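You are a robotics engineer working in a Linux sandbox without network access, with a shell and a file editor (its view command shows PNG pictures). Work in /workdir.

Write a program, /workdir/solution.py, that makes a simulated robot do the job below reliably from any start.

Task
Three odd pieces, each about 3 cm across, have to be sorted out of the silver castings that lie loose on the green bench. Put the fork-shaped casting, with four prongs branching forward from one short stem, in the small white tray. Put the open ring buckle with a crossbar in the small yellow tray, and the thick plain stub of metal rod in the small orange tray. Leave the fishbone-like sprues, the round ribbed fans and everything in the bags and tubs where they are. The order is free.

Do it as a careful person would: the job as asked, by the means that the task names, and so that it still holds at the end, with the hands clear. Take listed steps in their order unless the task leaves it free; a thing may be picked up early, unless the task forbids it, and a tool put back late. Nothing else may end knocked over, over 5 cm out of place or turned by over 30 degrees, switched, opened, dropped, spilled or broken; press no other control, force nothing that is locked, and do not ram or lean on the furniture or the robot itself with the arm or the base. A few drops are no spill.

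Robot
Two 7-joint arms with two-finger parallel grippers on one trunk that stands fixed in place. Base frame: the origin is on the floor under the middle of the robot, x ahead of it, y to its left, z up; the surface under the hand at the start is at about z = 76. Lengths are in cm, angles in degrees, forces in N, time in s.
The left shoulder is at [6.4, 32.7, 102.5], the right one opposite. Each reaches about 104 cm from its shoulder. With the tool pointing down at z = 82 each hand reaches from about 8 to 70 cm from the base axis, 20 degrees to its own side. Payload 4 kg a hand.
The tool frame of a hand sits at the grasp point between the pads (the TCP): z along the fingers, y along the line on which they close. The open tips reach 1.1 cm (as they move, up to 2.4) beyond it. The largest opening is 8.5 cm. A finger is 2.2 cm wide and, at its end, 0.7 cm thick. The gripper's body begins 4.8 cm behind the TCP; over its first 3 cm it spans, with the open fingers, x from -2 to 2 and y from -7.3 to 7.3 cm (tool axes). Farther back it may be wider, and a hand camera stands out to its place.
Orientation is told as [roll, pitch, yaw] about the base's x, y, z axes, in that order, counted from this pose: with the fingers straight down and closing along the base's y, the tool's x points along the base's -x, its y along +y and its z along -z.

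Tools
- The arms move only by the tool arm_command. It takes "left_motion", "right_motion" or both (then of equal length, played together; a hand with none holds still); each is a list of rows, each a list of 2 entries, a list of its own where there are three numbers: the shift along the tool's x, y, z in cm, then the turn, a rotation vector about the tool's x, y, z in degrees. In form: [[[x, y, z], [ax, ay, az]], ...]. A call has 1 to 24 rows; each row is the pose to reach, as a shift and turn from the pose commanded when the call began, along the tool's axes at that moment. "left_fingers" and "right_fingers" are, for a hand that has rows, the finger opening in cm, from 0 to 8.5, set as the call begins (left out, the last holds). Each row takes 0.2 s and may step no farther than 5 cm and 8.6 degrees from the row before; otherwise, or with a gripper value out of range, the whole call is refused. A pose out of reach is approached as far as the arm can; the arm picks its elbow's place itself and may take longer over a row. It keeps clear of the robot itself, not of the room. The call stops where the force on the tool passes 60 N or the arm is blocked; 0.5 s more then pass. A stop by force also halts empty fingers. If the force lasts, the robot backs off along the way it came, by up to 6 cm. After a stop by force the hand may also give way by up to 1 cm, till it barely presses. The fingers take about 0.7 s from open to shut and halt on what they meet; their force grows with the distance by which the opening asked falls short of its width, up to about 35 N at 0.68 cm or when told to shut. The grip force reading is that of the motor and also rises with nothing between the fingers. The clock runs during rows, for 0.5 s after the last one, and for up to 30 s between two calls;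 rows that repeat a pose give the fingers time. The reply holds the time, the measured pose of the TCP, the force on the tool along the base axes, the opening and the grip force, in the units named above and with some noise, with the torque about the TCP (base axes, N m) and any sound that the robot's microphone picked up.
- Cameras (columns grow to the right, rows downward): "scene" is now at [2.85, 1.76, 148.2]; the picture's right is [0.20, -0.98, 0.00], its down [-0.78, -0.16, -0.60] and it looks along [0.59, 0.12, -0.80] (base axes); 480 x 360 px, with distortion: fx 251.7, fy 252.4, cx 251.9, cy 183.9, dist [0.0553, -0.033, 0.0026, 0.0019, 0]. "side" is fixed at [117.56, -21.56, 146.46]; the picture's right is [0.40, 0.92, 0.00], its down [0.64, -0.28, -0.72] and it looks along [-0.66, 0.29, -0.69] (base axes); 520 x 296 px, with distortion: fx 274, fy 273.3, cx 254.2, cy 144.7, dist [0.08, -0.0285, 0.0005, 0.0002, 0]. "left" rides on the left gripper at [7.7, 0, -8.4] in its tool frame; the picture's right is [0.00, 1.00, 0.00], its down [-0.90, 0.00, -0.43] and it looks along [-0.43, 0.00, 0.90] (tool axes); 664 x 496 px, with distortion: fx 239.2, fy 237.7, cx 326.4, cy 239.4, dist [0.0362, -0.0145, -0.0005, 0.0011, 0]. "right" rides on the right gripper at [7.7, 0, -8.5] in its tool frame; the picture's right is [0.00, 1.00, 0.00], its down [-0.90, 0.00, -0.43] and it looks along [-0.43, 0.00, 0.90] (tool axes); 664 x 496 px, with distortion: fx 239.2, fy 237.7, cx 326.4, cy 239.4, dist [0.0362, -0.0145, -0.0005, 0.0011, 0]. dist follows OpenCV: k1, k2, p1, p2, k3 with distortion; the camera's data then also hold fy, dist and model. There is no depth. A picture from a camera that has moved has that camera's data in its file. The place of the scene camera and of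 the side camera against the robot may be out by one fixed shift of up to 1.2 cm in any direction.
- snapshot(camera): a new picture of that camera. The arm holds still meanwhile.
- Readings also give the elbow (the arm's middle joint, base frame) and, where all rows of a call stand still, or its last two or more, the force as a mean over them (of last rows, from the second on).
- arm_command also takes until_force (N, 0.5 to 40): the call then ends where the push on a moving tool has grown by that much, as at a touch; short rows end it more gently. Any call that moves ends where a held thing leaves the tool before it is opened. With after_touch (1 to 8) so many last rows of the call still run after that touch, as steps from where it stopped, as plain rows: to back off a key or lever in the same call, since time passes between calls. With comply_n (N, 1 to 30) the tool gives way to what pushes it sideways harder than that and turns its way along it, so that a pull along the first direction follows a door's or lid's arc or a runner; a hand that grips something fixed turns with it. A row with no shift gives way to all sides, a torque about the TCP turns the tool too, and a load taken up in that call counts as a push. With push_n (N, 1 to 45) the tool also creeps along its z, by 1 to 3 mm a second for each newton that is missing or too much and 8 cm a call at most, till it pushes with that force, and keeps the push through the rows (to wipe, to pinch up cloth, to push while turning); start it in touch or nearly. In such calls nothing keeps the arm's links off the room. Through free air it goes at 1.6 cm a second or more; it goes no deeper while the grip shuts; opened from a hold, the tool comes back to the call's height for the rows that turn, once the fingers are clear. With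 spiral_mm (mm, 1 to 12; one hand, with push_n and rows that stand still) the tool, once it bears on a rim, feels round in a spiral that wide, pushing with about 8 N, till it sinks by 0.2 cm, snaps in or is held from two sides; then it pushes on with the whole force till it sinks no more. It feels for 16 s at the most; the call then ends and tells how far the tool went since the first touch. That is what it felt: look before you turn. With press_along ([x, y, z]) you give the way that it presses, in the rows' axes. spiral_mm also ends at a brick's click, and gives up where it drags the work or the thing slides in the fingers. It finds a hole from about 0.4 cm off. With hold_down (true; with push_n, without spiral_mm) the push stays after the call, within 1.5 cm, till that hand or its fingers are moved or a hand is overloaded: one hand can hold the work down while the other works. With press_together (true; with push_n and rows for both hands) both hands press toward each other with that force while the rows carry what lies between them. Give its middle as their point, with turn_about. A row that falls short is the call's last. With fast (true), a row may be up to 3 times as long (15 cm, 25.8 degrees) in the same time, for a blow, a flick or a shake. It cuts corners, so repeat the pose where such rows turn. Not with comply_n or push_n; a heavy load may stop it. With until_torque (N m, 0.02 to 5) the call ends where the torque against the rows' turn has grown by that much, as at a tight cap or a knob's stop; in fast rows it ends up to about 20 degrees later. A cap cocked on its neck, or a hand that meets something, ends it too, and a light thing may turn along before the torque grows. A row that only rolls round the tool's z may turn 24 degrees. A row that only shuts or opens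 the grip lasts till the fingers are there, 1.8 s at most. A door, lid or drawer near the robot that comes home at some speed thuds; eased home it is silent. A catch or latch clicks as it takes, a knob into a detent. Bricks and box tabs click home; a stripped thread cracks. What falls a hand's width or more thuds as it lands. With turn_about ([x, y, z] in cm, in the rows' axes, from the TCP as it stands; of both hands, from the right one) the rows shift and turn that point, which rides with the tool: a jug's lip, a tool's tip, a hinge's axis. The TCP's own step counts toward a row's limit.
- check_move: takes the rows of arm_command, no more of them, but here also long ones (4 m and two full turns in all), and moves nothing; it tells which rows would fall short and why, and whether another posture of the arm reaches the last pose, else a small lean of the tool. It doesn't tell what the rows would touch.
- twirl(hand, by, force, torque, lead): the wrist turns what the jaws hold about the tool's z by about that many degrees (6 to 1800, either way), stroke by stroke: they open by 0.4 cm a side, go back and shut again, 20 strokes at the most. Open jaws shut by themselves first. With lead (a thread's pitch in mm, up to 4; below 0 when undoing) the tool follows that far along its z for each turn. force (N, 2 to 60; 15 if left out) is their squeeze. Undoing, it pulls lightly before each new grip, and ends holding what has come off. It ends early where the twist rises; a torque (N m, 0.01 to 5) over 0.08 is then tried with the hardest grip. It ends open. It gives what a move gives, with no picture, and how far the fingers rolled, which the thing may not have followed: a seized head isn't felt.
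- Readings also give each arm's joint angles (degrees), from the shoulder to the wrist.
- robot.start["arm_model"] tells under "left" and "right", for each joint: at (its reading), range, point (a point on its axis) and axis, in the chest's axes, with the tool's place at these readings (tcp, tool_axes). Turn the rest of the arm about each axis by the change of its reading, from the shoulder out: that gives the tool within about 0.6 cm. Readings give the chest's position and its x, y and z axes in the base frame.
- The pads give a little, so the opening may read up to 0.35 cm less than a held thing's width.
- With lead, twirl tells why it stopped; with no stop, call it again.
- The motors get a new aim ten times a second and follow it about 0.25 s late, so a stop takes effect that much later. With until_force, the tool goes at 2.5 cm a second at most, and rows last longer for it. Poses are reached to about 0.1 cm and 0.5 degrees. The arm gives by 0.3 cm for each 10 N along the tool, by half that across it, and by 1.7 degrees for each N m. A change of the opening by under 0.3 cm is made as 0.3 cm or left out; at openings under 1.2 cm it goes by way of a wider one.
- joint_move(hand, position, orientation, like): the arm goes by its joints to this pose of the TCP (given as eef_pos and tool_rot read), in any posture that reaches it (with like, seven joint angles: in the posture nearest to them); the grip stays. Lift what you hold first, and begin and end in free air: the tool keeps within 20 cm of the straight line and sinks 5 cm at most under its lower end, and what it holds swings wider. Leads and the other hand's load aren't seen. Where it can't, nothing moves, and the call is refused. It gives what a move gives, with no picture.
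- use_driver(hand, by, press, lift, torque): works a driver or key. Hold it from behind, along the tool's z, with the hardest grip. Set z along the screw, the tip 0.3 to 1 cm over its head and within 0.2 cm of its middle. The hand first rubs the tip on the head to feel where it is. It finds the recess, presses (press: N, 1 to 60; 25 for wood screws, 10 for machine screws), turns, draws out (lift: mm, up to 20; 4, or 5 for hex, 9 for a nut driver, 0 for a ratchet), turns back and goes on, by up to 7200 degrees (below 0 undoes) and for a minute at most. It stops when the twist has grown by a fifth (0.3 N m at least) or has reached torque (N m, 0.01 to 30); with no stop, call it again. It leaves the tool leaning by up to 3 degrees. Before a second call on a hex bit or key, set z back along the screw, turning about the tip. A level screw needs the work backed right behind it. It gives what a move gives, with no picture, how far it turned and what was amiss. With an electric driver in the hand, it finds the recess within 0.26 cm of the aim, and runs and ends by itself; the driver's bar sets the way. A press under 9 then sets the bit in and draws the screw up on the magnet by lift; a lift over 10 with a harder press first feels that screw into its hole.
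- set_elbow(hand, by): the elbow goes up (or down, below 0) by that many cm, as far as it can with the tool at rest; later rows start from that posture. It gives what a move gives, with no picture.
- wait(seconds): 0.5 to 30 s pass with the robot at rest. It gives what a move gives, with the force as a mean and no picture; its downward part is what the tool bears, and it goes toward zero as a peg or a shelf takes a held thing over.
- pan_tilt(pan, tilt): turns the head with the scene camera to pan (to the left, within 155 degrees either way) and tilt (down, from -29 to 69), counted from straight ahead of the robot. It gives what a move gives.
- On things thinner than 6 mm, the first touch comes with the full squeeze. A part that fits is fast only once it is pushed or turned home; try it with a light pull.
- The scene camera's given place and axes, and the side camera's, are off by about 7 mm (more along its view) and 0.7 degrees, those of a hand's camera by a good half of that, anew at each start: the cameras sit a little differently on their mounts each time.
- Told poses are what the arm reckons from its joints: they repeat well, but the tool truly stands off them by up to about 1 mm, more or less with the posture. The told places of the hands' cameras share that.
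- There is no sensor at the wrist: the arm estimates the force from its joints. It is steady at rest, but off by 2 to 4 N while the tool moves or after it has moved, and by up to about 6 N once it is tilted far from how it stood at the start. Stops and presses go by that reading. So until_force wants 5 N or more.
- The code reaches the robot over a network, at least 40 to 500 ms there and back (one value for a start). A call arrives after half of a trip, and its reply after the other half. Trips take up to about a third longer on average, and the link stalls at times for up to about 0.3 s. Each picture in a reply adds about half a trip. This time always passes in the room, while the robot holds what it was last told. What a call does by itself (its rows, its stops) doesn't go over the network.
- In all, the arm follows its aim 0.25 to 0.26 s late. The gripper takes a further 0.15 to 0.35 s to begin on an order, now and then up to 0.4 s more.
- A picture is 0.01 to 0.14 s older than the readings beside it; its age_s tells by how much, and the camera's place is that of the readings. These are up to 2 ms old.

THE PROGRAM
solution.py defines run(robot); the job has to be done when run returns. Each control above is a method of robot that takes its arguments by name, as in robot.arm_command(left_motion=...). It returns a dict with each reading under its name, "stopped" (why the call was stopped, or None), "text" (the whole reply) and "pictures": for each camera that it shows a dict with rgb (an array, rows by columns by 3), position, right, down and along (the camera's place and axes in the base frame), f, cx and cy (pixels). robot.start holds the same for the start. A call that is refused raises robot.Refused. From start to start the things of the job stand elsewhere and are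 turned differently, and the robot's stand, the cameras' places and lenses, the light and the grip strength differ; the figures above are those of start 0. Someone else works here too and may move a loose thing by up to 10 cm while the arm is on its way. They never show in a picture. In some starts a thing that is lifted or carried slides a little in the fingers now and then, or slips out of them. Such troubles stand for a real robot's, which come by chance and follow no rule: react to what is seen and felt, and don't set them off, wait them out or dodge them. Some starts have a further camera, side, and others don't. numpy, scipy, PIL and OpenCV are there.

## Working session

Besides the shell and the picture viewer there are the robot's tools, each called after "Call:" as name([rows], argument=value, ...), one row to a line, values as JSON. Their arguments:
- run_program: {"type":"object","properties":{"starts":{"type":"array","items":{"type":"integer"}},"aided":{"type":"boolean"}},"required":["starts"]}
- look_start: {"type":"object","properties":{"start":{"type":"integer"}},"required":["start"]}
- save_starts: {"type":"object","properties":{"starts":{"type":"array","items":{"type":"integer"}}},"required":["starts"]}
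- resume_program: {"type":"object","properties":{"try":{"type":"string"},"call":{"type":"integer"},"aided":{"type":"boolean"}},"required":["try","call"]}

Start 0 reads:
time_s: 0.0
left_eef_pos: [44.56, 31.13, 110.12]
left_tool_rot: [0.0, 0.0, 0.1]
left_force: [0.0, 0.0, 0.0]
left_wrist_torque: [0.0, 0.0, 0.0]
left_grip_width: 8.52
left_grasp_force: 0.0
left_joint angles: [129.1, -43.0, 74.6, 86.8, 42.4, 102.8, 131.6]
left_elbow: [24.59, 54.31, 133.7]
right_eef_pos: [44.67, -10.88, 103.48]
right_tool_rot: [0.0, 0.0, 0.0]
right_force: [0.0, 0.0, 0.0]
right_wrist_torque: [0.0, 0.0, 0.0]
right_grip_width: 8.52
right_grasp_force: 0.1
right_joint angles: [10.5, 22.1, -28.1, 83.9, 10.5, 76.6, 140.8]
right_elbow: [21.4, -30.8, 141.61]
chest position: [0.01, 0.01, 102.47]
chest axes: [[1.0, 0.0, 0.0], [0.0, 1.0, 0.0], [0.0, 0.0, 1.0]]
head pan, tilt: [11.8, 52.9]
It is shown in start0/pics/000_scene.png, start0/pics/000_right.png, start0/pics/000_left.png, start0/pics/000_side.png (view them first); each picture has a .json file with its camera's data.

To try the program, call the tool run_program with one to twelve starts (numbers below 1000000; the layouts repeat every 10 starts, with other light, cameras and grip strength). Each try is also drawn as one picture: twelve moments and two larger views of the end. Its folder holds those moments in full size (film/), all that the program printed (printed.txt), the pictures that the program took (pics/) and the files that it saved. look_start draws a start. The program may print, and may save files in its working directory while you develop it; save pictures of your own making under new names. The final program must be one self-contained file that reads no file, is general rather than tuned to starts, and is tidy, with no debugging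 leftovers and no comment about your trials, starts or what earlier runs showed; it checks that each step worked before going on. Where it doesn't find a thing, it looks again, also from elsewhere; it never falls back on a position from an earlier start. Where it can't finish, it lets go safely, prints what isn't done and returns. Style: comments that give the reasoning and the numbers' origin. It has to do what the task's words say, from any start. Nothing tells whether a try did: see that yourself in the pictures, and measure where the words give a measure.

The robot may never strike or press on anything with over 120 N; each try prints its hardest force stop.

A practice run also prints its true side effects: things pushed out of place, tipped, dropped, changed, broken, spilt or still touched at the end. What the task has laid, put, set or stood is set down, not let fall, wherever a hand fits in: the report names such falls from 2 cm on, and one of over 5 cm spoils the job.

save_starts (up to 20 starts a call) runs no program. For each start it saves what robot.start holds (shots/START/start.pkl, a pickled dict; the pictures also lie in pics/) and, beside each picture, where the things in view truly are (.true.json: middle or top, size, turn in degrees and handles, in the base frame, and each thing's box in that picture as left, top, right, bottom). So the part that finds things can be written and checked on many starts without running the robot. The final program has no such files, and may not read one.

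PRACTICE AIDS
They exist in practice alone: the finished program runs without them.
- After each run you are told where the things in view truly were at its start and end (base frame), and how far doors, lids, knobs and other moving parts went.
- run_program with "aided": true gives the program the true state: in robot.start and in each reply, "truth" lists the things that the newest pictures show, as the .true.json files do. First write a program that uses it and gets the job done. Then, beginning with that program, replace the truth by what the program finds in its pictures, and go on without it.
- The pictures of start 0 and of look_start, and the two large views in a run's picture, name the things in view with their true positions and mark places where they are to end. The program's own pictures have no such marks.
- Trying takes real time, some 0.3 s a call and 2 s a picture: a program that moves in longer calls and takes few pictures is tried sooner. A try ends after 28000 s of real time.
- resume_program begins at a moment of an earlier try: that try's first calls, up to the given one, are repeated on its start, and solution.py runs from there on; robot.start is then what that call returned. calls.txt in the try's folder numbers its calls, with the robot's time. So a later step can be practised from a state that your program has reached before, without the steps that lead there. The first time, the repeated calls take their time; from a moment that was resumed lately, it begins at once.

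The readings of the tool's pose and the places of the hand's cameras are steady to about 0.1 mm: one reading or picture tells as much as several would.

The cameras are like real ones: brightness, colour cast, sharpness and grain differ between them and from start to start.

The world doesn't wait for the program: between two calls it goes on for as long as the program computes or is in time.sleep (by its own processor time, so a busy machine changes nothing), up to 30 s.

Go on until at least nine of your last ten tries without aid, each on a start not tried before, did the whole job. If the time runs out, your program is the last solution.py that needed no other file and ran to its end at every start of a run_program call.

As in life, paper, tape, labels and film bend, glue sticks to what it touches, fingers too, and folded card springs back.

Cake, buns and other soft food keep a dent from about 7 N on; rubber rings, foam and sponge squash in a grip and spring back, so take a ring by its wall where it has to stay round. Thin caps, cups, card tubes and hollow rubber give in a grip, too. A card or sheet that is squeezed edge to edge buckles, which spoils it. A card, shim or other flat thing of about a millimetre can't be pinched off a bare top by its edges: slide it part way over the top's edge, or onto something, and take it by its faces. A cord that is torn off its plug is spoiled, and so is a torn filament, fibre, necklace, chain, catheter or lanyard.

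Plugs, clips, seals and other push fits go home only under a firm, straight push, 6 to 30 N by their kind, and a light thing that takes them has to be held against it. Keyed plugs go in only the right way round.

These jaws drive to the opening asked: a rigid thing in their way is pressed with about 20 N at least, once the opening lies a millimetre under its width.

```bash
cd /workdir; ls -laR . | head -50; cat start0/pics/*.json; nproc; free -g; python3 -c "import cv2, scipy, numpy; print(cv2.__version__, scipy.__version__, numpy.__version__)"; pip list 2>/dev/null
```

```text
.:
total 16
drwxr-xr-x  4 agent agent 4096 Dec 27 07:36 .
drwxr-xr-x 22 root  root  4096 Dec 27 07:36 ..
drwxr-xr-x  2 agent agent 4096 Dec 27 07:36 pics
drwxr-xr-x  3 agent agent 4096 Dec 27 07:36 start0

./pics:
total 8
drwxr-xr-x 2 agent agent 4096 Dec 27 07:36 .
drwxr-xr-x 4 agent agent 4096 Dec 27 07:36 ..

./start0:
total 12
drwxr-xr-x 3 agent agent 4096 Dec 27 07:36 .
drwxr-xr-x 4 agent agent 4096 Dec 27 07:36 ..
drwxr-xr-x 2 agent agent 4096 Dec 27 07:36 pics

./start0/pics:
total 1588
drwxr-xr-x 2 agent agent   4096 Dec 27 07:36 .
drwxr-xr-x 3 agent agent   4096 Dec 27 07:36 ..
-rw-r--r-- 1 agent agent    271 Jan  1  1970 000_left.json
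-rw-r--r-- 1 agent agent 508070 Jan  1  1970 000_left.png
-rw-r--r-- 1 agent agent    271 Jan  1  1970 000_right.json
-rw-r--r-- 1 agent agent 536905 Jan  1  1970 000_right.png
-rw-r--r-- 1 agent agent    269 Jan  1  1970 000_scene.json
-rw-r--r-- 1 agent agent 287206 Jan  1  1970 000_scene.png
-rw-r--r-- 1 agent agent    272 Jan  1  1970 000_side.json
-rw-r--r-- 1 agent agent 255804 Jan  1  1970 000_side.png
{"position": [36.87, 31.19, 118.56], "right": [-0.0, 1.0, -0.0014], "down": [0.9029, 0.0006, 0.4297], "along": [0.4297, -0.0013, -0.9029], "f": 239.2, "cx": 326.4, "cy": 239.4, "fy": 237.7, "dist": [0.0362, -0.0145, -0.0005, 0.0011, 0], "model": "radial", "age_s": 0.046}{"position": [36.92, -10.9, 111.94], "right": [0.001, 1.0, -0.0009], "down": [0.903, -0.0006, 0.4296], "along": [0.4296, -0.0012, -0.903], "f": 239.2, "cx": 326.4, "cy": 239.4, "fy": 237.7, "dist": [0.0362, -0.0145, -0.0005, 0.0011, 0], "model": "radial", "age_s": 0.024}{"position": [2.85, 1.76, 148.2], "right": [0.2037, -0.979, 0.0], "down": [-0.7809, -0.1625, -0.6031], "along": [0.5905, 0.1229, -0.7976], "f": 251.7, "cx": 251.9, "cy": 183.9, "fy": 252.4, "dist": [0.0553, -0.033, 0.0026, 0.0019, 0], "model": "radial", "age_s": 0.035}{"position": [117.56, -21.56, 146.46], "right": [0.3979, 0.9174, 0.0], "down": [0.635, -0.2754, -0.7218], "along": [-0.6622, 0.2872, -0.6921], "f": 274.0, "cx": 254.2, "cy": 144.7, "fy": 273.3, "dist": [0.08, -0.0285, 0.0005, 0.0002, 0], "model": "radial", "age_s": 0.027}2
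               total        used        free      shared  buff/cache   available
Mem:               3           0           3           0           0           3
Swap:              0           0           0
4.12.0 1.16.1 2.3.5
```

View /workdir/start0/pics/000_scene.png

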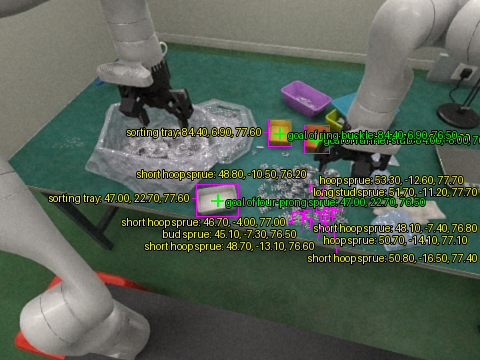

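View /workdir/start0/pics/000_right.png

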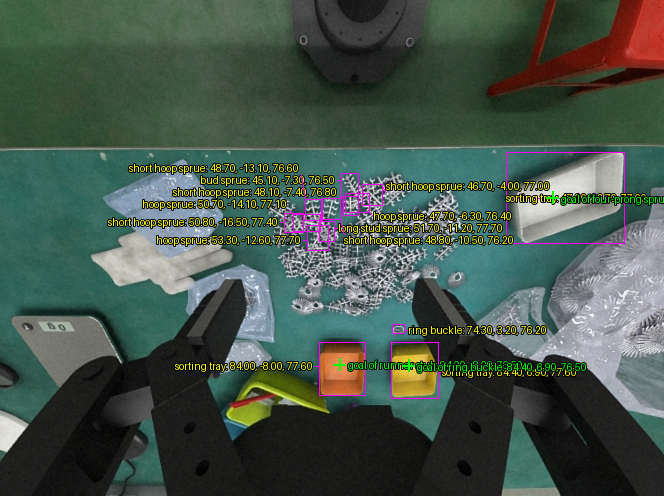

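View /workdir/start0/pics/000_left.png

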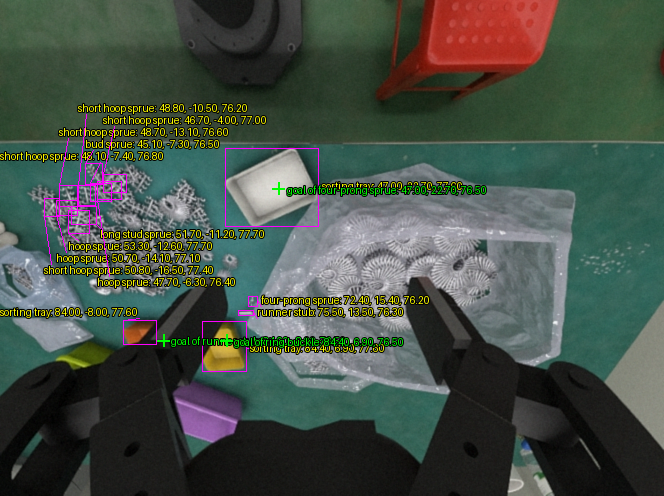

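View /workdir/start0/pics/000_side.png

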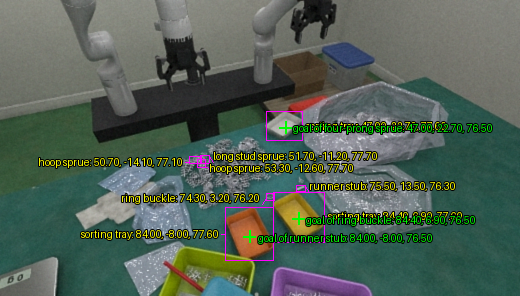

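Call:
save_starts(starts=[0,1,2,3,4,5,6,7,8,9,10,11,12,13,14,15,16,17,18,19])

```text
shots/0: start.pkl, pics/000_scene.true.json, pics/000_right.true.json, pics/000_left.true.json, pics/000_side.true.json
shots/1: start.pkl, pics/000_scene.true.json, pics/000_right.true.json, pics/000_left.true.json, pics/000_side.true.json
shots/2: start.pkl, pics/000_scene.true.json, pics/000_right.true.json, pics/000_left.true.json, pics/000_side.true.json
shots/3: start.pkl, pics/000_scene.true.json, pics/000_right.true.json, pics/000_left.true.json, pics/000_side.true.json
shots/4: start.pkl, pics/000_scene.true.json, pics/000_right.true.json, pics/000_left.true.json, pics/000_side.true.json
shots/5: start.pkl, pics/000_scene.true.json, pics/000_right.true.json, pics/000_left.true.json, pics/000_side.true.json
shots/6: start.pkl, pics/000_scene.true.json, pics/000_right.true.json, pics/000_left.true.json, pics/000_side.true.json
shots/7: start.pkl, pics/000_scene.true.json, pics/000_right.true.json, pics/000_left.true.json, pics/000_side.true.json
shots/8: start.pkl, pics/000_scene.true.json, pics/000_right.true.json, pics/000_left.true.json, pics/000_side.true.json
shots/9: start.pkl, pics/000_scene.true.json, pics/000_right.true.json, pics/000_left.true.json, pics/000_side.true.json
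shots/10: start.pkl, pics/000_scene.true.json, pics/000_right.true.json, pics/000_left.true.json, pics/000_side.true.json
shots/11: start.pkl, pics/000_scene.true.json, pics/000_right.true.json, pics/000_left.true.json, pics/000_side.true.json
shots/12: start.pkl, pics/000_scene.true.json, pics/000_right.true.json, pics/000_left.true.json, pics/000_side.true.json
shots/13: start.pkl, pics/000_scene.true.json, pics/000_right.true.json, pics/000_left.true.json, pics/000_side.true.json
shots/14: start.pkl, pics/000_scene.true.json, pics/000_right.true.json, pics/000_left.true.json, pics/000_side.true.json
shots/15: start.pkl, pics/000_scene.true.json, pics/000_right.true.json, pics/000_left.true.json, pics/000_side.true.json
shots/16: start.pkl, pics/000_scene.true.json, pics/000_right.true.json, pics/000_left.true.json, pics/000_side.true.json
shots/17: start.pkl, pics/000_scene.true.json, pics/000_right.true.json, pics/000_left.true.json, pics/000_side.true.json
shots/18: start.pkl, pics/000_scene.true.json, pics/000_right.true.json, pics/000_left.true.json, pics/000_side.true.json
shots/19: start.pkl, pics/000_scene.true.json, pics/000_right.true.json, pics/000_left.true.json, pics/000_side.true.json
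```

```bash
cd /workdir; ls shots/0/pics; cat shots/0/pics/000_right.true.json; echo; python3 -c "
import pickle
s=pickle.load(open('shots/0/start.pkl','rb'))
for k,v in s.items():
    if k=='pictures':
        for c,p in v.items(): print(c,{a:(b if a!='rgb' else b.shape) for a,b in p.items()})
    else: print(k, v)
"
```

```text
000_left.json
000_left.png
000_left.true.json
000_right.json
000_right.png
000_right.true.json
000_scene.json
000_scene.png
000_scene.true.json
000_side.json
000_side.png
000_side.true.json
{"time_s": 0.0, "things": [{"name": "four-prong sprue", "centre": [72.4, 15.4, 76.2], "size": [2.6, 1.9, 0.4], "yaw": 174.0, "tilt": 0, "foot_top_z": [76.0, 76.4]}, {"name": "sorting tray", "centre": [47.0, 22.7, 77.6], "size": [13.0, 9.0, 3.2], "yaw": 114.0, "tilt": 0, "foot_top_z": [76.0, 79.2], "box": [506, 152, 624, 243]}, {"name": "runner stub", "centre": [75.5, 13.5, 76.3], "size": [3.0, 0.9, 0.7], "yaw": -87.0, "tilt": 0, "foot_top_z": [76.0, 76.7]}, {"name": "sorting tray", "centre": [84.0, -8.0, 77.6], "size": [13.0, 9.0, 3.2], "yaw": 0.0, "tilt": 0, "foot_top_z": [76.0, 79.2], "box": [319, 342, 365, 395]}, {"name": "ring buckle", "centre": [74.3, 3.2, 76.2], "size": [2.4, 2.0, 0.4], "yaw": -93.0, "tilt": 0, "foot_top_z": [76.0, 76.4], "box": [392, 324, 404, 333]}, {"name": "sorting tray", "centre": [84.4, 6.9, 77.6], "size": [13.0, 9.0, 3.2], "yaw": -174.0, "tilt": 0, "foot_top_z": [76.0, 79.2], "box": [391, 342, 438, 398]}, {"name": "long stud sprue", "centre": [51.7, -11.2, 77.7], "size": [3.6, 2.1, 0.4], "yaw": -162.0, "tilt": 27, "foot_top_z": [76.7, 78.7], "box": [319, 221, 334, 241]}, {"name": "short hoop sprue", "centre": [48.1, -7.4, 76.8], "size": [3.4, 2.3, 0.4], "yaw": -175.0, "tilt": 13, "foot_top_z": [76.2, 77.5], "box": [343, 196, 358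, 215]}, {"name": "bud sprue", "centre": [45.1, -7.3, 76.5], "size": [3.3, 1.7, 0.4], "yaw": 31.0, "tilt": 13, "foot_top_z": [76.0, 77.1], "box": [341, 173, 358, 196]}, {"name": "hoop sprue", "centre": [53.3, -12.6, 77.7], "size": [4.5, 2.3, 0.4], "yaw": -30.0, "tilt": 27, "foot_top_z": [76.8, 78.6], "box": [307, 225, 328, 250]}, {"name": "hoop sprue", "centre": [50.7, -14.1, 77.1], "size": [4.5, 2.3, 0.4], "yaw": -97.0, "tilt": 15, "foot_top_z": [76.3, 77.9], "box": [293, 214, 320, 231]}, {"name": "short hoop sprue", "centre": [48.7, -13.1, 76.6], "size": [3.4, 2.3, 0.4], "yaw": 12.0, "tilt": 16, "foot_top_z": [76.0, 77.3], "box": [305, 199, 321, 220]}, {"name": "short hoop sprue", "centre": [50.8, -16.5, 77.4], "size": [3.4, 2.3, 0.4], "yaw": -51.0, "tilt": 19, "foot_top_z": [76.8, 78.0], "box": [284, 213, 303, 232]}, {"name": "short hoop sprue", "centre": [46.7, -4.0, 77.0], "size": [3.4, 2.3, 0.4], "yaw": 46.0, "tilt": 18, "foot_top_z": [76.4, 77.6], "box": [362, 184, 382, 205]}, {"name": "short hoop sprue", "centre": [48.8, -10.5, 76.2], "size": [3.4, 2.3, 0.4], "yaw": -13.0, "tilt": 0, "foot_top_z": [76.0, 76.4], "box": [322, 198, 340, 219]}, {"name": "hoop sprue", "centre": [47.7, -6.3, 76.4], "size": [4.5, 2.3, 0.4], "yaw": -66.0, "tilt": 13, "foot_top_z": [76.0, 76.9], "box": [345, 193, 369, 212]}]}
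stopped None
text time_s: 0.0
left_eef_pos: [44.56, 31.13, 110.12]
left_tool_rot: [0.0, 0.0, 0.1]
left_force: [0.0, 0.0, 0.0]
left_wrist_torque: [0.0, 0.0, 0.0]
left_grip_width: 8.52
left_grasp_force: 0.0
left_joint angles: [129.1, -43.0, 74.6, 86.8, 42.4, 102.8, 131.6]
left_elbow: [24.59, 54.31, 133.7]
right_eef_pos: [44.67, -10.88, 103.48]
right_tool_rot: [0.0, 0.0, 0.0]
right_force: [0.0, 0.0, 0.0]
right_wrist_torque: [0.0, 0.0, 0.0]
right_grip_width: 8.52
right_grasp_force: 0.1
right_joint angles: [10.5, 22.1, -28.1, 83.9, 10.5, 76.6, 140.8]
right_elbow: [21.4, -30.8, 141.61]
chest position: [0.01, 0.01, 102.47]
chest axes: [[1.0, 0.0, 0.0], [0.0, 1.0, 0.0], [0.0, 0.0, 1.0]]
head pan, tilt: [11.8, 52.9]
time_s 0.0
left_eef_pos [44.56, 31.13, 110.12]
left_tool_rot [0.0, 0.0, 0.1]
left_force [0.0, 0.0, 0.0]
left_wrist_torque [0.0, 0.0, 0.0]
left_grip_width 8.52
left_grasp_force 0.0
left_joint angles [129.1, -43.0, 74.6, 86.8, 42.4, 102.8, 131.6]
left_elbow [24.59, 54.31, 133.7]
right_eef_pos [44.67, -10.88, 103.48]
right_tool_rot [0.0, 0.0, 0.0]
right_force [0.0, 0.0, 0.0]
right_wrist_torque [0.0, 0.0, 0.0]
right_grip_width 8.52
right_grasp_force 0.1
right_joint angles [10.5, 22.1, -28.1, 83.9, 10.5, 76.6, 140.8]
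right_elbow [21.4, -30.8, 141.61]
chest position [0.01, 0.01, 102.47]
chest axes [[1.0, 0.0, 0.0], [0.0, 1.0, 0.0], [0.0, 0.0, 1.0]]
head pan, tilt [11.8, 52.9]
scene {'position': array([  2.85,   1.76, 148.2 ]), 'right': array([ 0.2037, -0.979 ,  0.    ]), 'down': array([-0.7809, -0.1625, -0.6031]), 'along': array([ 0.5905,  0.1229, -0.7976]), 'f': 251.7, 'cx': 251.9, 'cy': 183.9, 'fy': 252.4, 'dist': array([ 0.0553, -0.033 ,  0.0026,  0.0019,  0.    ]), 'model': 'radial', 'age_s': 0.035, 'rgb': (360, 480, 3)}
right {'position': array([ 36.92, -10.9 , 111.94]), 'right': array([ 1.e-03,  1.e+00, -9.e-04]), 'down': array([ 9.030e-01, -6.000e-04,  4.296e-01]), 'along': array([ 0.4296, -0.0012, -0.903 ]), 'f': 239.2, 'cx': 326.4, 'cy': 239.4, 'fy': 237.7, 'dist': array([ 0.0362, -0.0145, -0.0005,  0.0011,  0.    ]), 'model': 'radial', 'age_s': 0.024, 'rgb': (496, 664, 3)}
left {'position': array([ 36.87,  31.19, 118.56]), 'right': array([-0.    ,  1.    , -0.0014]), 'down': array([9.029e-01, 6.000e-04, 4.297e-01]), 'along': array([ 0.4297, -0.0013, -0.9029]), 'f': 239.2, 'cx': 326.4, 'cy': 239.4, 'fy': 237.7, 'dist': array([ 0.0362, -0.0145, -0.0005,  0.0011,  0.    ]), 'model': 'radial', 'age_s': 0.046, 'rgb': (496, 664, 3)}
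side {'position': array([117.56, -21.56, 146.46]), 'right': array([0.3979, 0.9174, 0.    ]), 'down': array([ 0.635 , -0.2754, -0.7218]), 'along': array([-0.6622,  0.2872, -0.6921]), 'f': 274.0, 'cx': 254.2, 'cy': 144.7, 'fy': 273.3, 'dist': array([ 0.08  , -0.0285,  0.0005,  0.0002,  0.    ]), 'model': 'radial', 'age_s': 0.027, 'rgb': (296, 520, 3)}
arm_model {'left': {'at': [129.06, -42.99, 74.55, 86.77, 42.39, 102.81, 131.65], 'range': [[-175.0, 175.0], [-126.0, 126.0], [-175.0, 175.0], [2.0, 145.0], [-175.0, 175.0], [-117.0, 117.0], [-175.0, 175.0]], 'point': [[6.0, 33.0, -12.84], [6.42, 32.66, 0.0], [15.95, 43.4, 15.39], [24.58, 54.29, 31.2], [37.69, 38.88, 36.25], [44.55, 31.16, 38.61], [44.54, 31.14, 21.86]], 'axis': [[0.0, 0.0, -1.0], [0.7765, -0.6302, 0.0], [0.4297, 0.5294, 0.7315], [0.6511, 0.3796, -0.6572], [0.6488, -0.7277, 0.2225], [0.7464, 0.6655, 0.0], [0.0006, -0.0006, -1.0]], 'slides': [False, False, False, False, False, False, False], 'tcp': [44.55, 31.13, 7.66], 'tool_axes': [[-1.0, -0.0013, -0.0006], [-0.0013, 1.0, -0.0006], [0.0006, -0.0006, -1.0]]}, 'right': {'at': [10.49, 22.05, -28.08, 83.94, 10.47, 76.58, 140.76], 'range': [[-175.0, 175.0], [-126.0, 126.0], [-175.0, 175.0], [2.0, 145.0], [-175.0, 175.0], [-117.0, 117.0], [-175.0, 175.0]], 'point': [[6.0, -33.0, -12.84], [6.1, -33.53, 0.0], [13.98, -32.72, 19.5], [21.37, -30.78, 39.11], [36.7, -17.44, 34.4], [44.67, -10.91, 31.94], [44.66, -10.89, 15.2]], 'axis': [[0.0, 0.0, 1.0], [-0.1821, 0.9833, 0.0], [-0.3692, -0.0684, -0.9268], [-0.5896, 0.7881, 0.1767], [-0.7533, -0.6155, 0.2316], [-0.6328, 0.7744, 0.0], [-0.0004, -0.0003, 1.0]], 'slides': [False, False, False, False, False, False, False], 'tcp': [44.67, -10.89, 0.99], 'tool_axes': [[-1.0, -0.0003, -0.0004], [-0.0003, 1.0, 0.0003], [0.0004, 0.0003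, -1.0]]}}
```

```bash
cd /workdir; python3 -c "
import pickle,json,glob
for i in range(20):
    s=pickle.load(open(f'shots/{i}/start.pkl','rb'))
    print(i, s['left_eef_pos'], s['right_eef_pos'], s['left_tool_rot'], s['right_tool_rot'], list(s['pictures']), [p['rgb'].shape for p in s['pictures'].values()])
    seen={}
    for f in glob.glob(f'shots/{i}/pics/*.true.json'):
        d=json.load(open(f))
        d=d if isinstance(d,list) else d.get('things',d)
        for t in d:
            seen[json.dumps({k:v for k,v in t.items() if 'box' not in k})]=1
    for k in sorted(seen):
        if 'hoop' in k or 'bud ' in k or 'stud s' in k: continue
        if i<10: print('   ',k)
"
```

```text
0 [44.56, 31.13, 110.12] [44.67, -10.88, 103.48] [0.0, 0.0, 0.1] [0.0, 0.0, 0.0] ['scene', 'right', 'left', 'side'] [(360, 480, 3), (496, 664, 3), (496, 664, 3), (296, 520, 3)]
    {"name": "four-prong sprue", "centre": [72.4, 15.4, 76.2], "size": [2.6, 1.9, 0.4], "yaw": 174.0, "tilt": 0, "foot_top_z": [76.0, 76.4]}
    {"name": "ring buckle", "centre": [74.3, 3.2, 76.2], "size": [2.4, 2.0, 0.4], "yaw": -93.0, "tilt": 0, "foot_top_z": [76.0, 76.4]}
    {"name": "runner stub", "centre": [75.5, 13.5, 76.3], "size": [3.0, 0.9, 0.7], "yaw": -87.0, "tilt": 0, "foot_top_z": [76.0, 76.7]}
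    {"name": "sorting tray", "centre": [47.0, 22.7, 77.6], "size": [13.0, 9.0, 3.2], "yaw": 114.0, "tilt": 0, "foot_top_z": [76.0, 79.2]}
    {"name": "sorting tray", "centre": [84.0, -8.0, 77.6], "size": [13.0, 9.0, 3.2], "yaw": 0.0, "tilt": 0, "foot_top_z": [76.0, 79.2]}
    {"name": "sorting tray", "centre": [84.4, 6.9, 77.6], "size": [13.0, 9.0, 3.2], "yaw": -174.0, "tilt": 0, "foot_top_z": [76.0, 79.2]}
1 [50.1, 20.97, 101.17] [44.25, -12.66, 105.84] [0.0, 0.0, -0.1] [0.0, 0.0, -0.1] ['scene', 'right', 'left', 'side'] [(360, 480, 3), (496, 664, 3), (496, 664, 3), (296, 520, 3)]
    {"name": "four-prong sprue", "centre": [69.7, -8.4, 76.2], "size": [2.6, 1.9, 0.4], "yaw": -168.0, "tilt": 0, "foot_top_z": [76.0, 76.4]}
    {"name": "large fan pendant", "centre": [58.2, 33.6, 78.0], "size": [8.1, 8.6, 0.4], "yaw": 131.0, "tilt": 0, "foot_top_z": [77.8, 78.2]}
    {"name": "large fan pendant", "centre": [58.4, 33.5, 79.1], "size": [8.1, 8.6, 0.4], "yaw": -88.0, "tilt": 0, "foot_top_z": [78.9, 79.3]}
    {"name": "large fan pendant", "centre": [58.4, 33.6, 77.3], "size": [8.1, 8.6, 0.4], "yaw": 103.0, "tilt": 0, "foot_top_z": [77.1, 77.5]}
    {"name": "large fan pendant", "centre": [58.5, 33.8, 77.6], "size": [8.1, 8.6, 0.4], "yaw": -84.0, "tilt": 0, "foot_top_z": [77.5, 77.8]}
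    {"name": "large fan pendant", "centre": [58.5, 33.9, 78.4], "size": [8.1, 8.6, 0.4], "yaw": 41.0, "tilt": 0, "foot_top_z": [78.2, 78.6]}
    {"name": "large fan pendant", "centre": [58.8, 33.7, 78.7], "size": [8.1, 8.6, 0.4], "yaw": 63.0, "tilt": 0, "foot_top_z": [78.6, 78.9]}
    {"name": "ring buckle", "centre": [69.5, 4.9, 76.2], "size": [2.4, 2.0, 0.4], "yaw": 175.0, "tilt": 0, "foot_top_z": [76.0, 76.4]}
    {"name": "runner stub", "centre": [73.6, 13.1, 76.3], "size": [3.0, 0.9, 0.7], "yaw": 95.0, "tilt": 0, "foot_top_z": [76.0, 76.7]}
    {"name": "small fan pendant", "centre": [57.5, 12.1, 76.2], "size": [3.8, 3.4, 0.3], "yaw": 176.0, "tilt": 0, "foot_top_z": [76.0, 76.3]}
    {"name": "sorting tray", "centre": [39.9, 20.7, 77.6], "size": [13.0, 9.0, 3.2], "yaw": -66.0, "tilt": 0, "foot_top_z": [76.0, 79.2]}
    {"name": "sorting tray", "centre": [79.0, -8.0, 77.6], "size": [13.0, 9.0, 3.2], "yaw": 0.0, "tilt": 0, "foot_top_z": [76.0, 79.2]}
    {"name": "sorting tray", "centre": [81.0, 6.0, 77.6], "size": [13.0, 9.0, 3.2], "yaw": -90.0, "tilt": 0, "foot_top_z": [76.0, 79.2]}
2 [50.89, 18.98, 105.04] [47.88, -25.82, 101.84] [0.0, 0.0, 0.0] [0.1, -0.1, -0.2] ['scene', 'right', 'left', 'side'] [(360, 480, 3), (496, 664, 3), (496, 664, 3), (296, 520, 3)]
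    {"name": "four-prong sprue", "centre": [64.4, 0.3, 76.2], "size": [2.6, 1.9, 0.4], "yaw": 89.0, "tilt": 0, "foot_top_z": [76.0, 76.4]}
    {"name": "ring buckle", "centre": [68.6, -1.4, 76.2], "size": [2.4, 2.0, 0.4], "yaw": 113.0, "tilt": 0, "foot_top_z": [76.0, 76.4]}
    {"name": "runner stub", "centre": [64.0, -13.7, 76.3], "size": [3.0, 0.9, 0.7], "yaw": 109.0, "tilt": 0, "foot_top_z": [76.0, 76.7]}
    {"name": "sorting tray", "centre": [36.7, 12.1, 77.6], "size": [13.0, 9.0, 3.2], "yaw": -119.0, "tilt": 0, "foot_top_z": [76.0, 79.2]}
    {"name": "sorting tray", "centre": [74.0, -18.0, 77.6], "size": [13.0, 9.0, 3.2], "yaw": 0.0, "tilt": 0, "foot_top_z": [76.0, 79.2]}
    {"name": "sorting tray", "centre": [76.0, -4.0, 77.6], "size": [13.0, 9.0, 3.2], "yaw": -90.0, "tilt": 0, "foot_top_z": [76.0, 79.2]}
3 [41.24, 20.31, 107.92] [41.95, -18.85, 109.0] [0.1, 0.0, 0.0] [0.0, -0.1, 0.0] ['scene', 'right', 'left', 'side'] [(360, 480, 3), (496, 664, 3), (496, 664, 3), (296, 520, 3)]
    {"name": "four-prong sprue", "centre": [72.5, 9.2, 76.2], "size": [2.6, 1.9, 0.4], "yaw": -79.0, "tilt": 0, "foot_top_z": [76.0, 76.4]}
    {"name": "ring buckle", "centre": [69.6, -4.3, 76.2], "size": [2.4, 2.0, 0.4], "yaw": -170.0, "tilt": 0, "foot_top_z": [76.0, 76.4]}
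    {"name": "runner stub", "centre": [70.6, 0.2, 76.3], "size": [3.0, 0.9, 0.7], "yaw": -18.0, "tilt": 0, "foot_top_z": [76.0, 76.7]}
    {"name": "sorting tray", "centre": [42.3, 17.8, 77.6], "size": [13.0, 9.0, 3.2], "yaw": 11.0, "tilt": 0, "foot_top_z": [76.0, 79.2]}
    {"name": "sorting tray", "centre": [79.0, -13.0, 77.6], "size": [13.0, 9.0, 3.2], "yaw": 0.0, "tilt": 0, "foot_top_z": [76.0, 79.2]}
    {"name": "sorting tray", "centre": [81.0, 1.0, 77.6], "size": [13.0, 9.0, 3.2], "yaw": -90.0, "tilt": 0, "foot_top_z": [76.0, 79.2]}
4 [44.73, 10.72, 107.92] [49.19, -23.22, 106.32] [0.0, 0.0, 0.0] [0.0, -0.1, -0.1] ['scene', 'right', 'left', 'side'] [(360, 480, 3), (496, 664, 3), (496, 664, 3), (296, 520, 3)]
    {"name": "four-prong sprue", "centre": [75.2, 3.4, 76.2], "size": [2.6, 1.9, 0.4], "yaw": -5.0, "tilt": 0, "foot_top_z": [76.0, 76.4]}
    {"name": "ring buckle", "centre": [74.3, -18.0, 76.2], "size": [2.4, 2.0, 0.4], "yaw": 152.0, "tilt": 0, "foot_top_z": [76.0, 76.4]}
    {"name": "runner stub", "centre": [73.5, -10.7, 76.3], "size": [3.0, 0.9, 0.7], "yaw": 117.0, "tilt": 0, "foot_top_z": [76.0, 76.7]}
    {"name": "sorting tray", "centre": [46.8, 8.2, 77.6], "size": [13.0, 9.0, 3.2], "yaw": 166.0, "tilt": 0, "foot_top_z": [76.0, 79.2]}
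    {"name": "sorting tray", "centre": [84.0, -18.0, 77.6], "size": [13.0, 9.0, 3.2], "yaw": 0.0, "tilt": 0, "foot_top_z": [76.0, 79.2]}
    {"name": "sorting tray", "centre": [84.1, -2.6, 77.6], "size": [13.0, 9.0, 3.2], "yaw": 71.0, "tilt": 0, "foot_top_z": [76.0, 79.2]}
5 [49.2, 22.98, 102.77] [42.4, -17.77, 108.28] [0.0, -0.1, 0.0] [0.1, 0.1, 0.1] ['scene', 'right', 'left', 'side'] [(360, 480, 3), (496, 664, 3), (496, 664, 3), (296, 520, 3)]
    {"name": "four-prong sprue", "centre": [67.7, 4.9, 76.2], "size": [2.6, 1.9, 0.4], "yaw": -6.0, "tilt": 0, "foot_top_z": [76.0, 76.4]}
    {"name": "large fan pendant", "centre": [50.8, 28.2, 78.0], "size": [8.1, 8.6, 0.4], "yaw": 80.0, "tilt": 0, "foot_top_z": [77.9, 78.2]}
    {"name": "large fan pendant", "centre": [50.9, 28.0, 76.9], "size": [8.1, 8.6, 0.4], "yaw": 47.0, "tilt": 0, "foot_top_z": [76.8, 77.1]}
    {"name": "large fan pendant", "centre": [50.9, 28.1, 77.3], "size": [8.1, 8.6, 0.4], "yaw": -91.0, "tilt": 0, "foot_top_z": [77.1, 77.5]}
    {"name": "large fan pendant", "centre": [50.9, 28.3, 77.7], "size": [8.1, 8.6, 0.4], "yaw": -128.0, "tilt": 0, "foot_top_z": [77.5, 77.9]}
    {"name": "large fan pendant", "centre": [58.1, 23.6, 78.0], "size": [8.1, 8.6, 0.4], "yaw": 131.0, "tilt": 0, "foot_top_z": [77.8, 78.2]}
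    {"name": "large fan pendant", "centre": [58.4, 23.5, 79.1], "size": [8.1, 8.6, 0.4], "yaw": -88.0, "tilt": 0, "foot_top_z": [78.9, 79.3]}
    {"name": "large fan pendant", "centre": [58.5, 23.9, 78.4], "size": [8.1, 8.6, 0.4], "yaw": 41.0, "tilt": 0, "foot_top_z": [78.2, 78.6]}
    {"name": "large fan pendant", "centre": [58.5, 32.7, 79.8], "size": [8.1, 8.6, 0.4], "yaw": 61.0, "tilt": 0, "foot_top_z": [79.6, 80.0]}
    {"name": "large fan pendant", "centre": [58.7, 23.7, 78.7], "size": [8.1, 8.6, 0.4], "yaw": 63.0, "tilt": 0, "foot_top_z": [78.6, 78.9]}
    {"name": "large fan pendant", "centre": [62.3, 26.0, 80.2], "size": [8.1, 8.6, 0.4], "yaw": 123.0, "tilt": 0, "foot_top_z": [80.0, 80.4]}
    {"name": "ring buckle", "centre": [70.0, -12.0, 76.2], "size": [2.4, 2.0, 0.4], "yaw": -90.0, "tilt": 0, "foot_top_z": [76.0, 76.4]}
    {"name": "runner stub", "centre": [67.3, -4.0, 76.3], "size": [3.0, 0.9, 0.7], "yaw": -92.0, "tilt": 0, "foot_top_z": [76.0, 76.7]}
    {"name": "sorting tray", "centre": [42.0, 13.2, 77.6], "size": [13.0, 9.0, 3.2], "yaw": -102.0, "tilt": 0, "foot_top_z": [76.0, 79.2]}
    {"name": "sorting tray", "centre": [77.7, -2.5, 77.6], "size": [13.0, 9.0, 3.2], "yaw": -116.0, "tilt": 0, "foot_top_z": [76.0, 79.2]}
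    {"name": "sorting tray", "centre": [79.0, -18.0, 77.6], "size": [13.0, 9.0, 3.2], "yaw": 0.0, "tilt": 0, "foot_top_z": [76.0, 79.2]}
6 [49.95, 21.34, 100.35] [41.31, -20.19, 107.67] [0.0, 0.0, 0.0] [0.0, 0.0, 0.0] ['scene', 'right', 'left', 'side'] [(360, 480, 3), (496, 664, 3), (496, 664, 3), (296, 520, 3)]
    {"name": "four-prong sprue", "centre": [62.4, 4.9, 76.2], "size": [2.6, 1.9, 0.4], "yaw": -161.0, "tilt": 0, "foot_top_z": [76.0, 76.4]}
    {"name": "large fan pendant", "centre": [53.2, 28.6, 78.0], "size": [8.1, 8.6, 0.4], "yaw": 131.0, "tilt": 0, "foot_top_z": [77.8, 78.2]}
    {"name": "large fan pendant", "centre": [53.4, 28.5, 79.1], "size": [8.1, 8.6, 0.4], "yaw": -88.0, "tilt": 0, "foot_top_z": [78.9, 79.3]}
    {"name": "large fan pendant", "centre": [53.4, 28.6, 77.3], "size": [8.1, 8.6, 0.4], "yaw": 103.0, "tilt": 0, "foot_top_z": [77.1, 77.5]}
    {"name": "large fan pendant", "centre": [53.5, 28.7, 76.9], "size": [8.1, 8.6, 0.4], "yaw": 0.0, "tilt": 0, "foot_top_z": [76.7, 77.1]}
    {"name": "large fan pendant", "centre": [53.5, 28.8, 77.6], "size": [8.1, 8.6, 0.4], "yaw": -84.0, "tilt": 0, "foot_top_z": [77.5, 77.8]}
    {"name": "large fan pendant", "centre": [53.5, 28.9, 78.4], "size": [8.1, 8.6, 0.4], "yaw": 41.0, "tilt": 0, "foot_top_z": [78.2, 78.6]}
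    {"name": "large fan pendant", "centre": [53.6, 28.8, 76.6], "size": [8.1, 8.6, 0.4], "yaw": 161.0, "tilt": 0, "foot_top_z": [76.4, 76.8]}
    {"name": "large fan pendant", "centre": [53.8, 28.7, 78.7], "size": [8.1, 8.6, 0.4], "yaw": 63.0, "tilt": 0, "foot_top_z": [78.6, 78.9]}
    {"name": "large fan pendant", "centre": [57.3, 31.0, 80.2], "size": [8.1, 8.6, 0.4], "yaw": 123.0, "tilt": 0, "foot_top_z": [80.0, 80.4]}
    {"name": "large fan pendant", "centre": [60.5, 33.5, 80.6], "size": [8.1, 8.6, 0.4], "yaw": 30.0, "tilt": 7, "foot_top_z": [79.7, 81.6]}
    {"name": "ring buckle", "centre": [68.6, -5.7, 76.2], "size": [2.4, 2.0, 0.4], "yaw": -143.0, "tilt": 0, "foot_top_z": [76.0, 76.4]}
    {"name": "runner stub", "centre": [63.0, -1.0, 76.3], "size": [3.0, 0.9, 0.7], "yaw": -90.0, "tilt": 0, "foot_top_z": [76.0, 76.7]}
    {"name": "sorting tray", "centre": [41.8, 15.6, 77.6], "size": [13.0, 9.0, 3.2], "yaw": -179.0, "tilt": 0, "foot_top_z": [76.0, 79.2]}
    {"name": "sorting tray", "centre": [74.0, -13.0, 77.6], "size": [13.0, 9.0, 3.2], "yaw": 0.0, "tilt": 0, "foot_top_z": [76.0, 79.2]}
    {"name": "sorting tray", "centre": [74.2, 3.7, 77.6], "size": [13.0, 9.0, 3.2], "yaw": 7.0, "tilt": 0, "foot_top_z": [76.0, 79.2]}
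7 [49.18, 23.11, 106.85] [51.76, -16.55, 101.0] [0.0, 0.0, 0.0] [0.0, 0.0, 0.0] ['scene', 'right', 'left', 'side'] [(360, 480, 3), (496, 664, 3), (496, 664, 3), (296, 520, 3)]
    {"name": "four-prong sprue", "centre": [63.4, 10.4, 76.2], "size": [2.6, 1.9, 0.4], "yaw": -161.0, "tilt": 0, "foot_top_z": [76.0, 76.4]}
    {"name": "medium fan pendant", "centre": [55.0, -10.6, 77.3], "size": [4.2, 4.3, 0.4], "yaw": 81.0, "tilt": 9, "foot_top_z": [76.7, 77.9]}
    {"name": "ring buckle", "centre": [67.2, 8.7, 76.2], "size": [2.4, 2.0, 0.4], "yaw": 69.0, "tilt": 0, "foot_top_z": [76.0, 76.4]}
    {"name": "runner stub", "centre": [62.8, 0.0, 76.3], "size": [3.0, 0.9, 0.7], "yaw": 83.0, "tilt": 0, "foot_top_z": [76.0, 76.7]}
    {"name": "small fan pendant", "centre": [51.9, -11.7, 77.2], "size": [3.8, 3.4, 0.3], "yaw": 43.0, "tilt": 12, "foot_top_z": [76.7, 77.8]}
    {"name": "small fan pendant", "centre": [53.2, -18.4, 76.7], "size": [3.8, 3.4, 0.3], "yaw": 153.0, "tilt": 6, "foot_top_z": [76.3, 77.2]}
    {"name": "sorting tray", "centre": [41.2, 15.9, 77.6], "size": [13.0, 9.0, 3.2], "yaw": -6.0, "tilt": 0, "foot_top_z": [76.0, 79.2]}
    {"name": "sorting tray", "centre": [73.8, 0.0, 77.6], "size": [13.0, 9.0, 3.2], "yaw": 169.0, "tilt": 0, "foot_top_z": [76.0, 79.2]}
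    {"name": "sorting tray", "centre": [74.0, -13.0, 77.6], "size": [13.0, 9.0, 3.2], "yaw": 0.0, "tilt": 0, "foot_top_z": [76.0, 79.2]}
8 [48.79, 23.96, 104.79] [49.97, -21.42, 104.04] [0.0, 0.0, 0.0] [0.1, -0.1, 0.0] ['scene', 'right', 'left', 'side'] [(360, 480, 3), (496, 664, 3), (496, 664, 3), (296, 520, 3)]
    {"name": "four-prong sprue", "centre": [73.1, -2.2, 76.2], "size": [2.6, 1.9, 0.4], "yaw": -108.0, "tilt": 0, "foot_top_z": [76.0, 76.4]}
    {"name": "ring buckle", "centre": [84.9, 9.5, 76.2], "size": [2.4, 2.0, 0.4], "yaw": 55.0, "tilt": 0, "foot_top_z": [76.0, 76.4]}
    {"name": "runner stub", "centre": [79.5, 9.3, 76.3], "size": [3.0, 0.9, 0.7], "yaw": -92.0, "tilt": 0, "foot_top_z": [76.0, 76.7]}
    {"name": "sorting tray", "centre": [47.7, 15.3, 77.6], "size": [13.0, 9.0, 3.2], "yaw": -84.0, "tilt": 0, "foot_top_z": [76.0, 79.2]}
    {"name": "sorting tray", "centre": [84.0, -13.0, 77.6], "size": [13.0, 9.0, 3.2], "yaw": 0.0, "tilt": 0, "foot_top_z": [76.0, 79.2]}
    {"name": "sorting tray", "centre": [85.9, -1.9, 77.6], "size": [13.0, 9.0, 3.2], "yaw": -176.0, "tilt": 0, "foot_top_z": [76.0, 79.2]}
9 [49.64, 22.1, 102.72] [51.55, -17.15, 102.26] [0.0, 0.0, 0.0] [0.0, 0.0, 0.0] ['scene', 'right', 'left', 'side'] [(360, 480, 3), (496, 664, 3), (496, 664, 3), (296, 520, 3)]
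    {"name": "four-prong sprue", "centre": [76.1, 9.4, 76.2], "size": [2.6, 1.9, 0.4], "yaw": 47.0, "tilt": 0, "foot_top_z": [76.0, 76.4]}
    {"name": "ring buckle", "centre": [72.7, 0.4, 76.2], "size": [2.4, 2.0, 0.4], "yaw": -103.0, "tilt": 0, "foot_top_z": [76.0, 76.4]}
    {"name": "runner stub", "centre": [78.2, 6.7, 76.3], "size": [3.0, 0.9, 0.7], "yaw": 4.0, "tilt": 0, "foot_top_z": [76.0, 76.7]}
    {"name": "sorting tray", "centre": [46.6, 14.1, 77.6], "size": [13.0, 9.0, 3.2], "yaw": -95.0, "tilt": 0, "foot_top_z": [76.0, 79.2]}
    {"name": "sorting tray", "centre": [84.0, -13.0, 77.6], "size": [13.0, 9.0, 3.2], "yaw": 0.0, "tilt": 0, "foot_top_z": [76.0, 79.2]}
    {"name": "sorting tray", "centre": [86.0, 1.0, 77.6], "size": [13.0, 9.0, 3.2], "yaw": -90.0, "tilt": 0, "foot_top_z": [76.0, 79.2]}
10 [47.09, 27.1, 108.51] [43.94, -13.52, 106.75] [0.0, 0.0, 0.0] [0.0, 0.0, 0.0] ['scene', 'right', 'left', 'side'] [(360, 480, 3), (496, 664, 3), (496, 664, 3), (296, 520, 3)]
11 [41.34, 20.08, 109.93] [42.64, -17.19, 107.0] [0.0, -0.1, -0.1] [0.0, 0.0, 0.0] ['scene', 'right', 'left', 'side'] [(360, 480, 3), (496, 664, 3), (496, 664, 3), (296, 520, 3)]
12 [51.97, 15.89, 103.46] [46.8, -27.78, 109.25] [0.0, 0.0, 0.0] [-0.1, -0.1, -0.1] ['scene', 'right', 'left', 'side'] [(360, 480, 3), (496, 664, 3), (496, 664, 3), (296, 520, 3)]
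13 [48.07, 25.4, 101.9] [44.05, -13.1, 107.76] [0.0, -0.1, 0.0] [0.1, 0.0, -0.1] ['scene', 'right', 'left', 'side'] [(360, 480, 3), (496, 664, 3), (496, 664, 3), (296, 520, 3)]
14 [43.26, 15.54, 107.96] [41.72, -19.18, 110.77] [0.0, 0.0, 0.0] [0.0, 0.1, 0.1] ['scene', 'right', 'left', 'side'] [(360, 480, 3), (496, 664, 3), (496, 664, 3), (296, 520, 3)]
15 [50.74, 19.58, 105.33] [46.9, -27.44, 109.48] [0.0, -0.1, -0.1] [0.0, 0.0, 0.0] ['scene', 'right', 'left', 'side'] [(360, 480, 3), (496, 664, 3), (496, 664, 3), (296, 520, 3)]
16 [49.86, 21.65, 102.79] [42.63, -17.2, 106.11] [0.0, -0.1, 0.0] [0.1, 0.0, 0.0] ['scene', 'right', 'left', 'side'] [(360, 480, 3), (496, 664, 3), (496, 664, 3), (296, 520, 3)]
17 [40.51, 21.78, 109.36] [41.96, -18.88, 109.25] [0.0, 0.0, 0.0] [0.1, -0.1, -0.1] ['scene', 'right', 'left', 'side'] [(360, 480, 3), (496, 664, 3), (496, 664, 3), (296, 520, 3)]
18 [47.24, 26.89, 106.4] [43.91, -13.83, 107.13] [0.0, -0.1, 0.1] [0.0, 0.0, 0.0] ['scene', 'right', 'left', 'side'] [(360, 480, 3), (496, 664, 3), (496, 664, 3), (296, 520, 3)]
19 [47.13, 27.05, 109.96] [43.73, -14.22, 105.56] [0.0, 0.0, 0.0] [0.1, 0.1, 0.0] ['scene', 'right', 'left', 'side'] [(360, 480, 3), (496, 664, 3), (496, 664, 3), (296, 520, 3)]
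```

```bash
cd /workdir; mkdir -p view; python3 -c "
import pickle,json,glob,cv2,numpy as np
for i in range(10,20):
    d=json.load(open(f'shots/{i}/pics/000_right.true.json'))['things']
    print(i,[(t['name'][:4],t['centre'][:2],t['yaw']) for t in d if t['name'] in('four-prong sprue','ring buckle','runner stub','sorting tray')])
for cam in ['right','left']:
  for part in range(2):
    ims=[]
    for i in range(part*5,part*5+5):
        s=pickle.load(open(f'shots/{i}/start.pkl','rb'))
        im=s['pictures'][cam]['rgb'][:, :, ::-1].copy()
        cv2.putText(im,str(i),(10,30),0,1,(0,255,255),2)
        ims.append(im)
    ims.append(ims[0]*0)
    cv2.imwrite(f'view/{cam}{part}.png',np.vstack([np.hstack(ims[:3]),np.hstack(ims[3:])]))
"
```

```text
10 [('four', [72.4, 15.4], 174.0), ('sort', [47.0, 22.7], 114.0), ('runn', [75.5, 13.5], -87.0), ('sort', [84.0, -8.0], 0.0), ('ring', [74.3, 3.2], -94.0), ('sort', [84.4, 6.9], -174.0)]
11 [('four', [69.7, -8.4], -168.0), ('sort', [39.9, 20.7], -66.0), ('runn', [73.6, 13.1], 95.0), ('sort', [79.0, -8.0], 0.0), ('ring', [69.5, 4.9], 175.0), ('sort', [81.0, 6.0], -90.0)]
12 [('four', [64.4, 0.3], 89.0), ('sort', [36.7, 12.1], -119.0), ('runn', [64.0, -13.7], 109.0), ('sort', [74.0, -18.0], 0.0), ('ring', [68.6, -1.4], 113.0), ('sort', [76.0, -4.0], -90.0)]
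13 [('four', [72.5, 9.2], -79.0), ('sort', [42.3, 17.8], 11.0), ('runn', [70.6, 0.2], -18.0), ('sort', [79.0, -13.0], 0.0), ('ring', [69.6, -4.3], -171.0), ('sort', [81.0, 1.0], -90.0)]
14 [('four', [75.2, 3.4], -5.0), ('sort', [46.8, 8.2], 166.0), ('runn', [73.5, -10.7], 117.0), ('sort', [84.0, -18.0], 0.0), ('ring', [74.3, -18.0], 152.0), ('sort', [84.1, -2.6], 71.0)]
15 [('four', [67.7, 4.9], -7.0), ('sort', [42.0, 13.2], -102.0), ('runn', [67.3, -4.0], -92.0), ('sort', [79.0, -18.0], 0.0), ('ring', [70.0, -12.0], -90.0), ('sort', [77.7, -2.5], -116.0)]
16 [('four', [62.4, 4.9], -161.0), ('sort', [41.8, 15.6], -179.0), ('runn', [63.0, -1.0], -90.0), ('sort', [74.0, -13.0], 0.0), ('ring', [68.6, -5.7], -143.0), ('sort', [74.2, 3.7], 7.0)]
17 [('four', [63.4, 10.4], -161.0), ('sort', [41.2, 15.9], -6.0), ('runn', [62.8, 0.0], 83.0), ('sort', [74.0, -13.0], 0.0), ('ring', [67.2, 8.7], 69.0), ('sort', [73.8, 0.0], 169.0)]
18 [('four', [73.1, -2.2], -108.0), ('sort', [47.7, 15.3], -84.0), ('runn', [79.5, 9.3], -92.0), ('sort', [84.0, -13.0], 0.0), ('ring', [84.9, 9.5], 55.0), ('sort', [85.9, -1.9], -176.0)]
19 [('four', [76.1, 9.4], 47.0), ('sort', [46.6, 14.1], -95.0), ('runn', [78.2, 6.7], 4.0), ('sort', [84.0, -13.0], 0.0), ('ring', [72.7, 0.4], -103.0), ('sort', [86.0, 1.0], -90.0)]
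```

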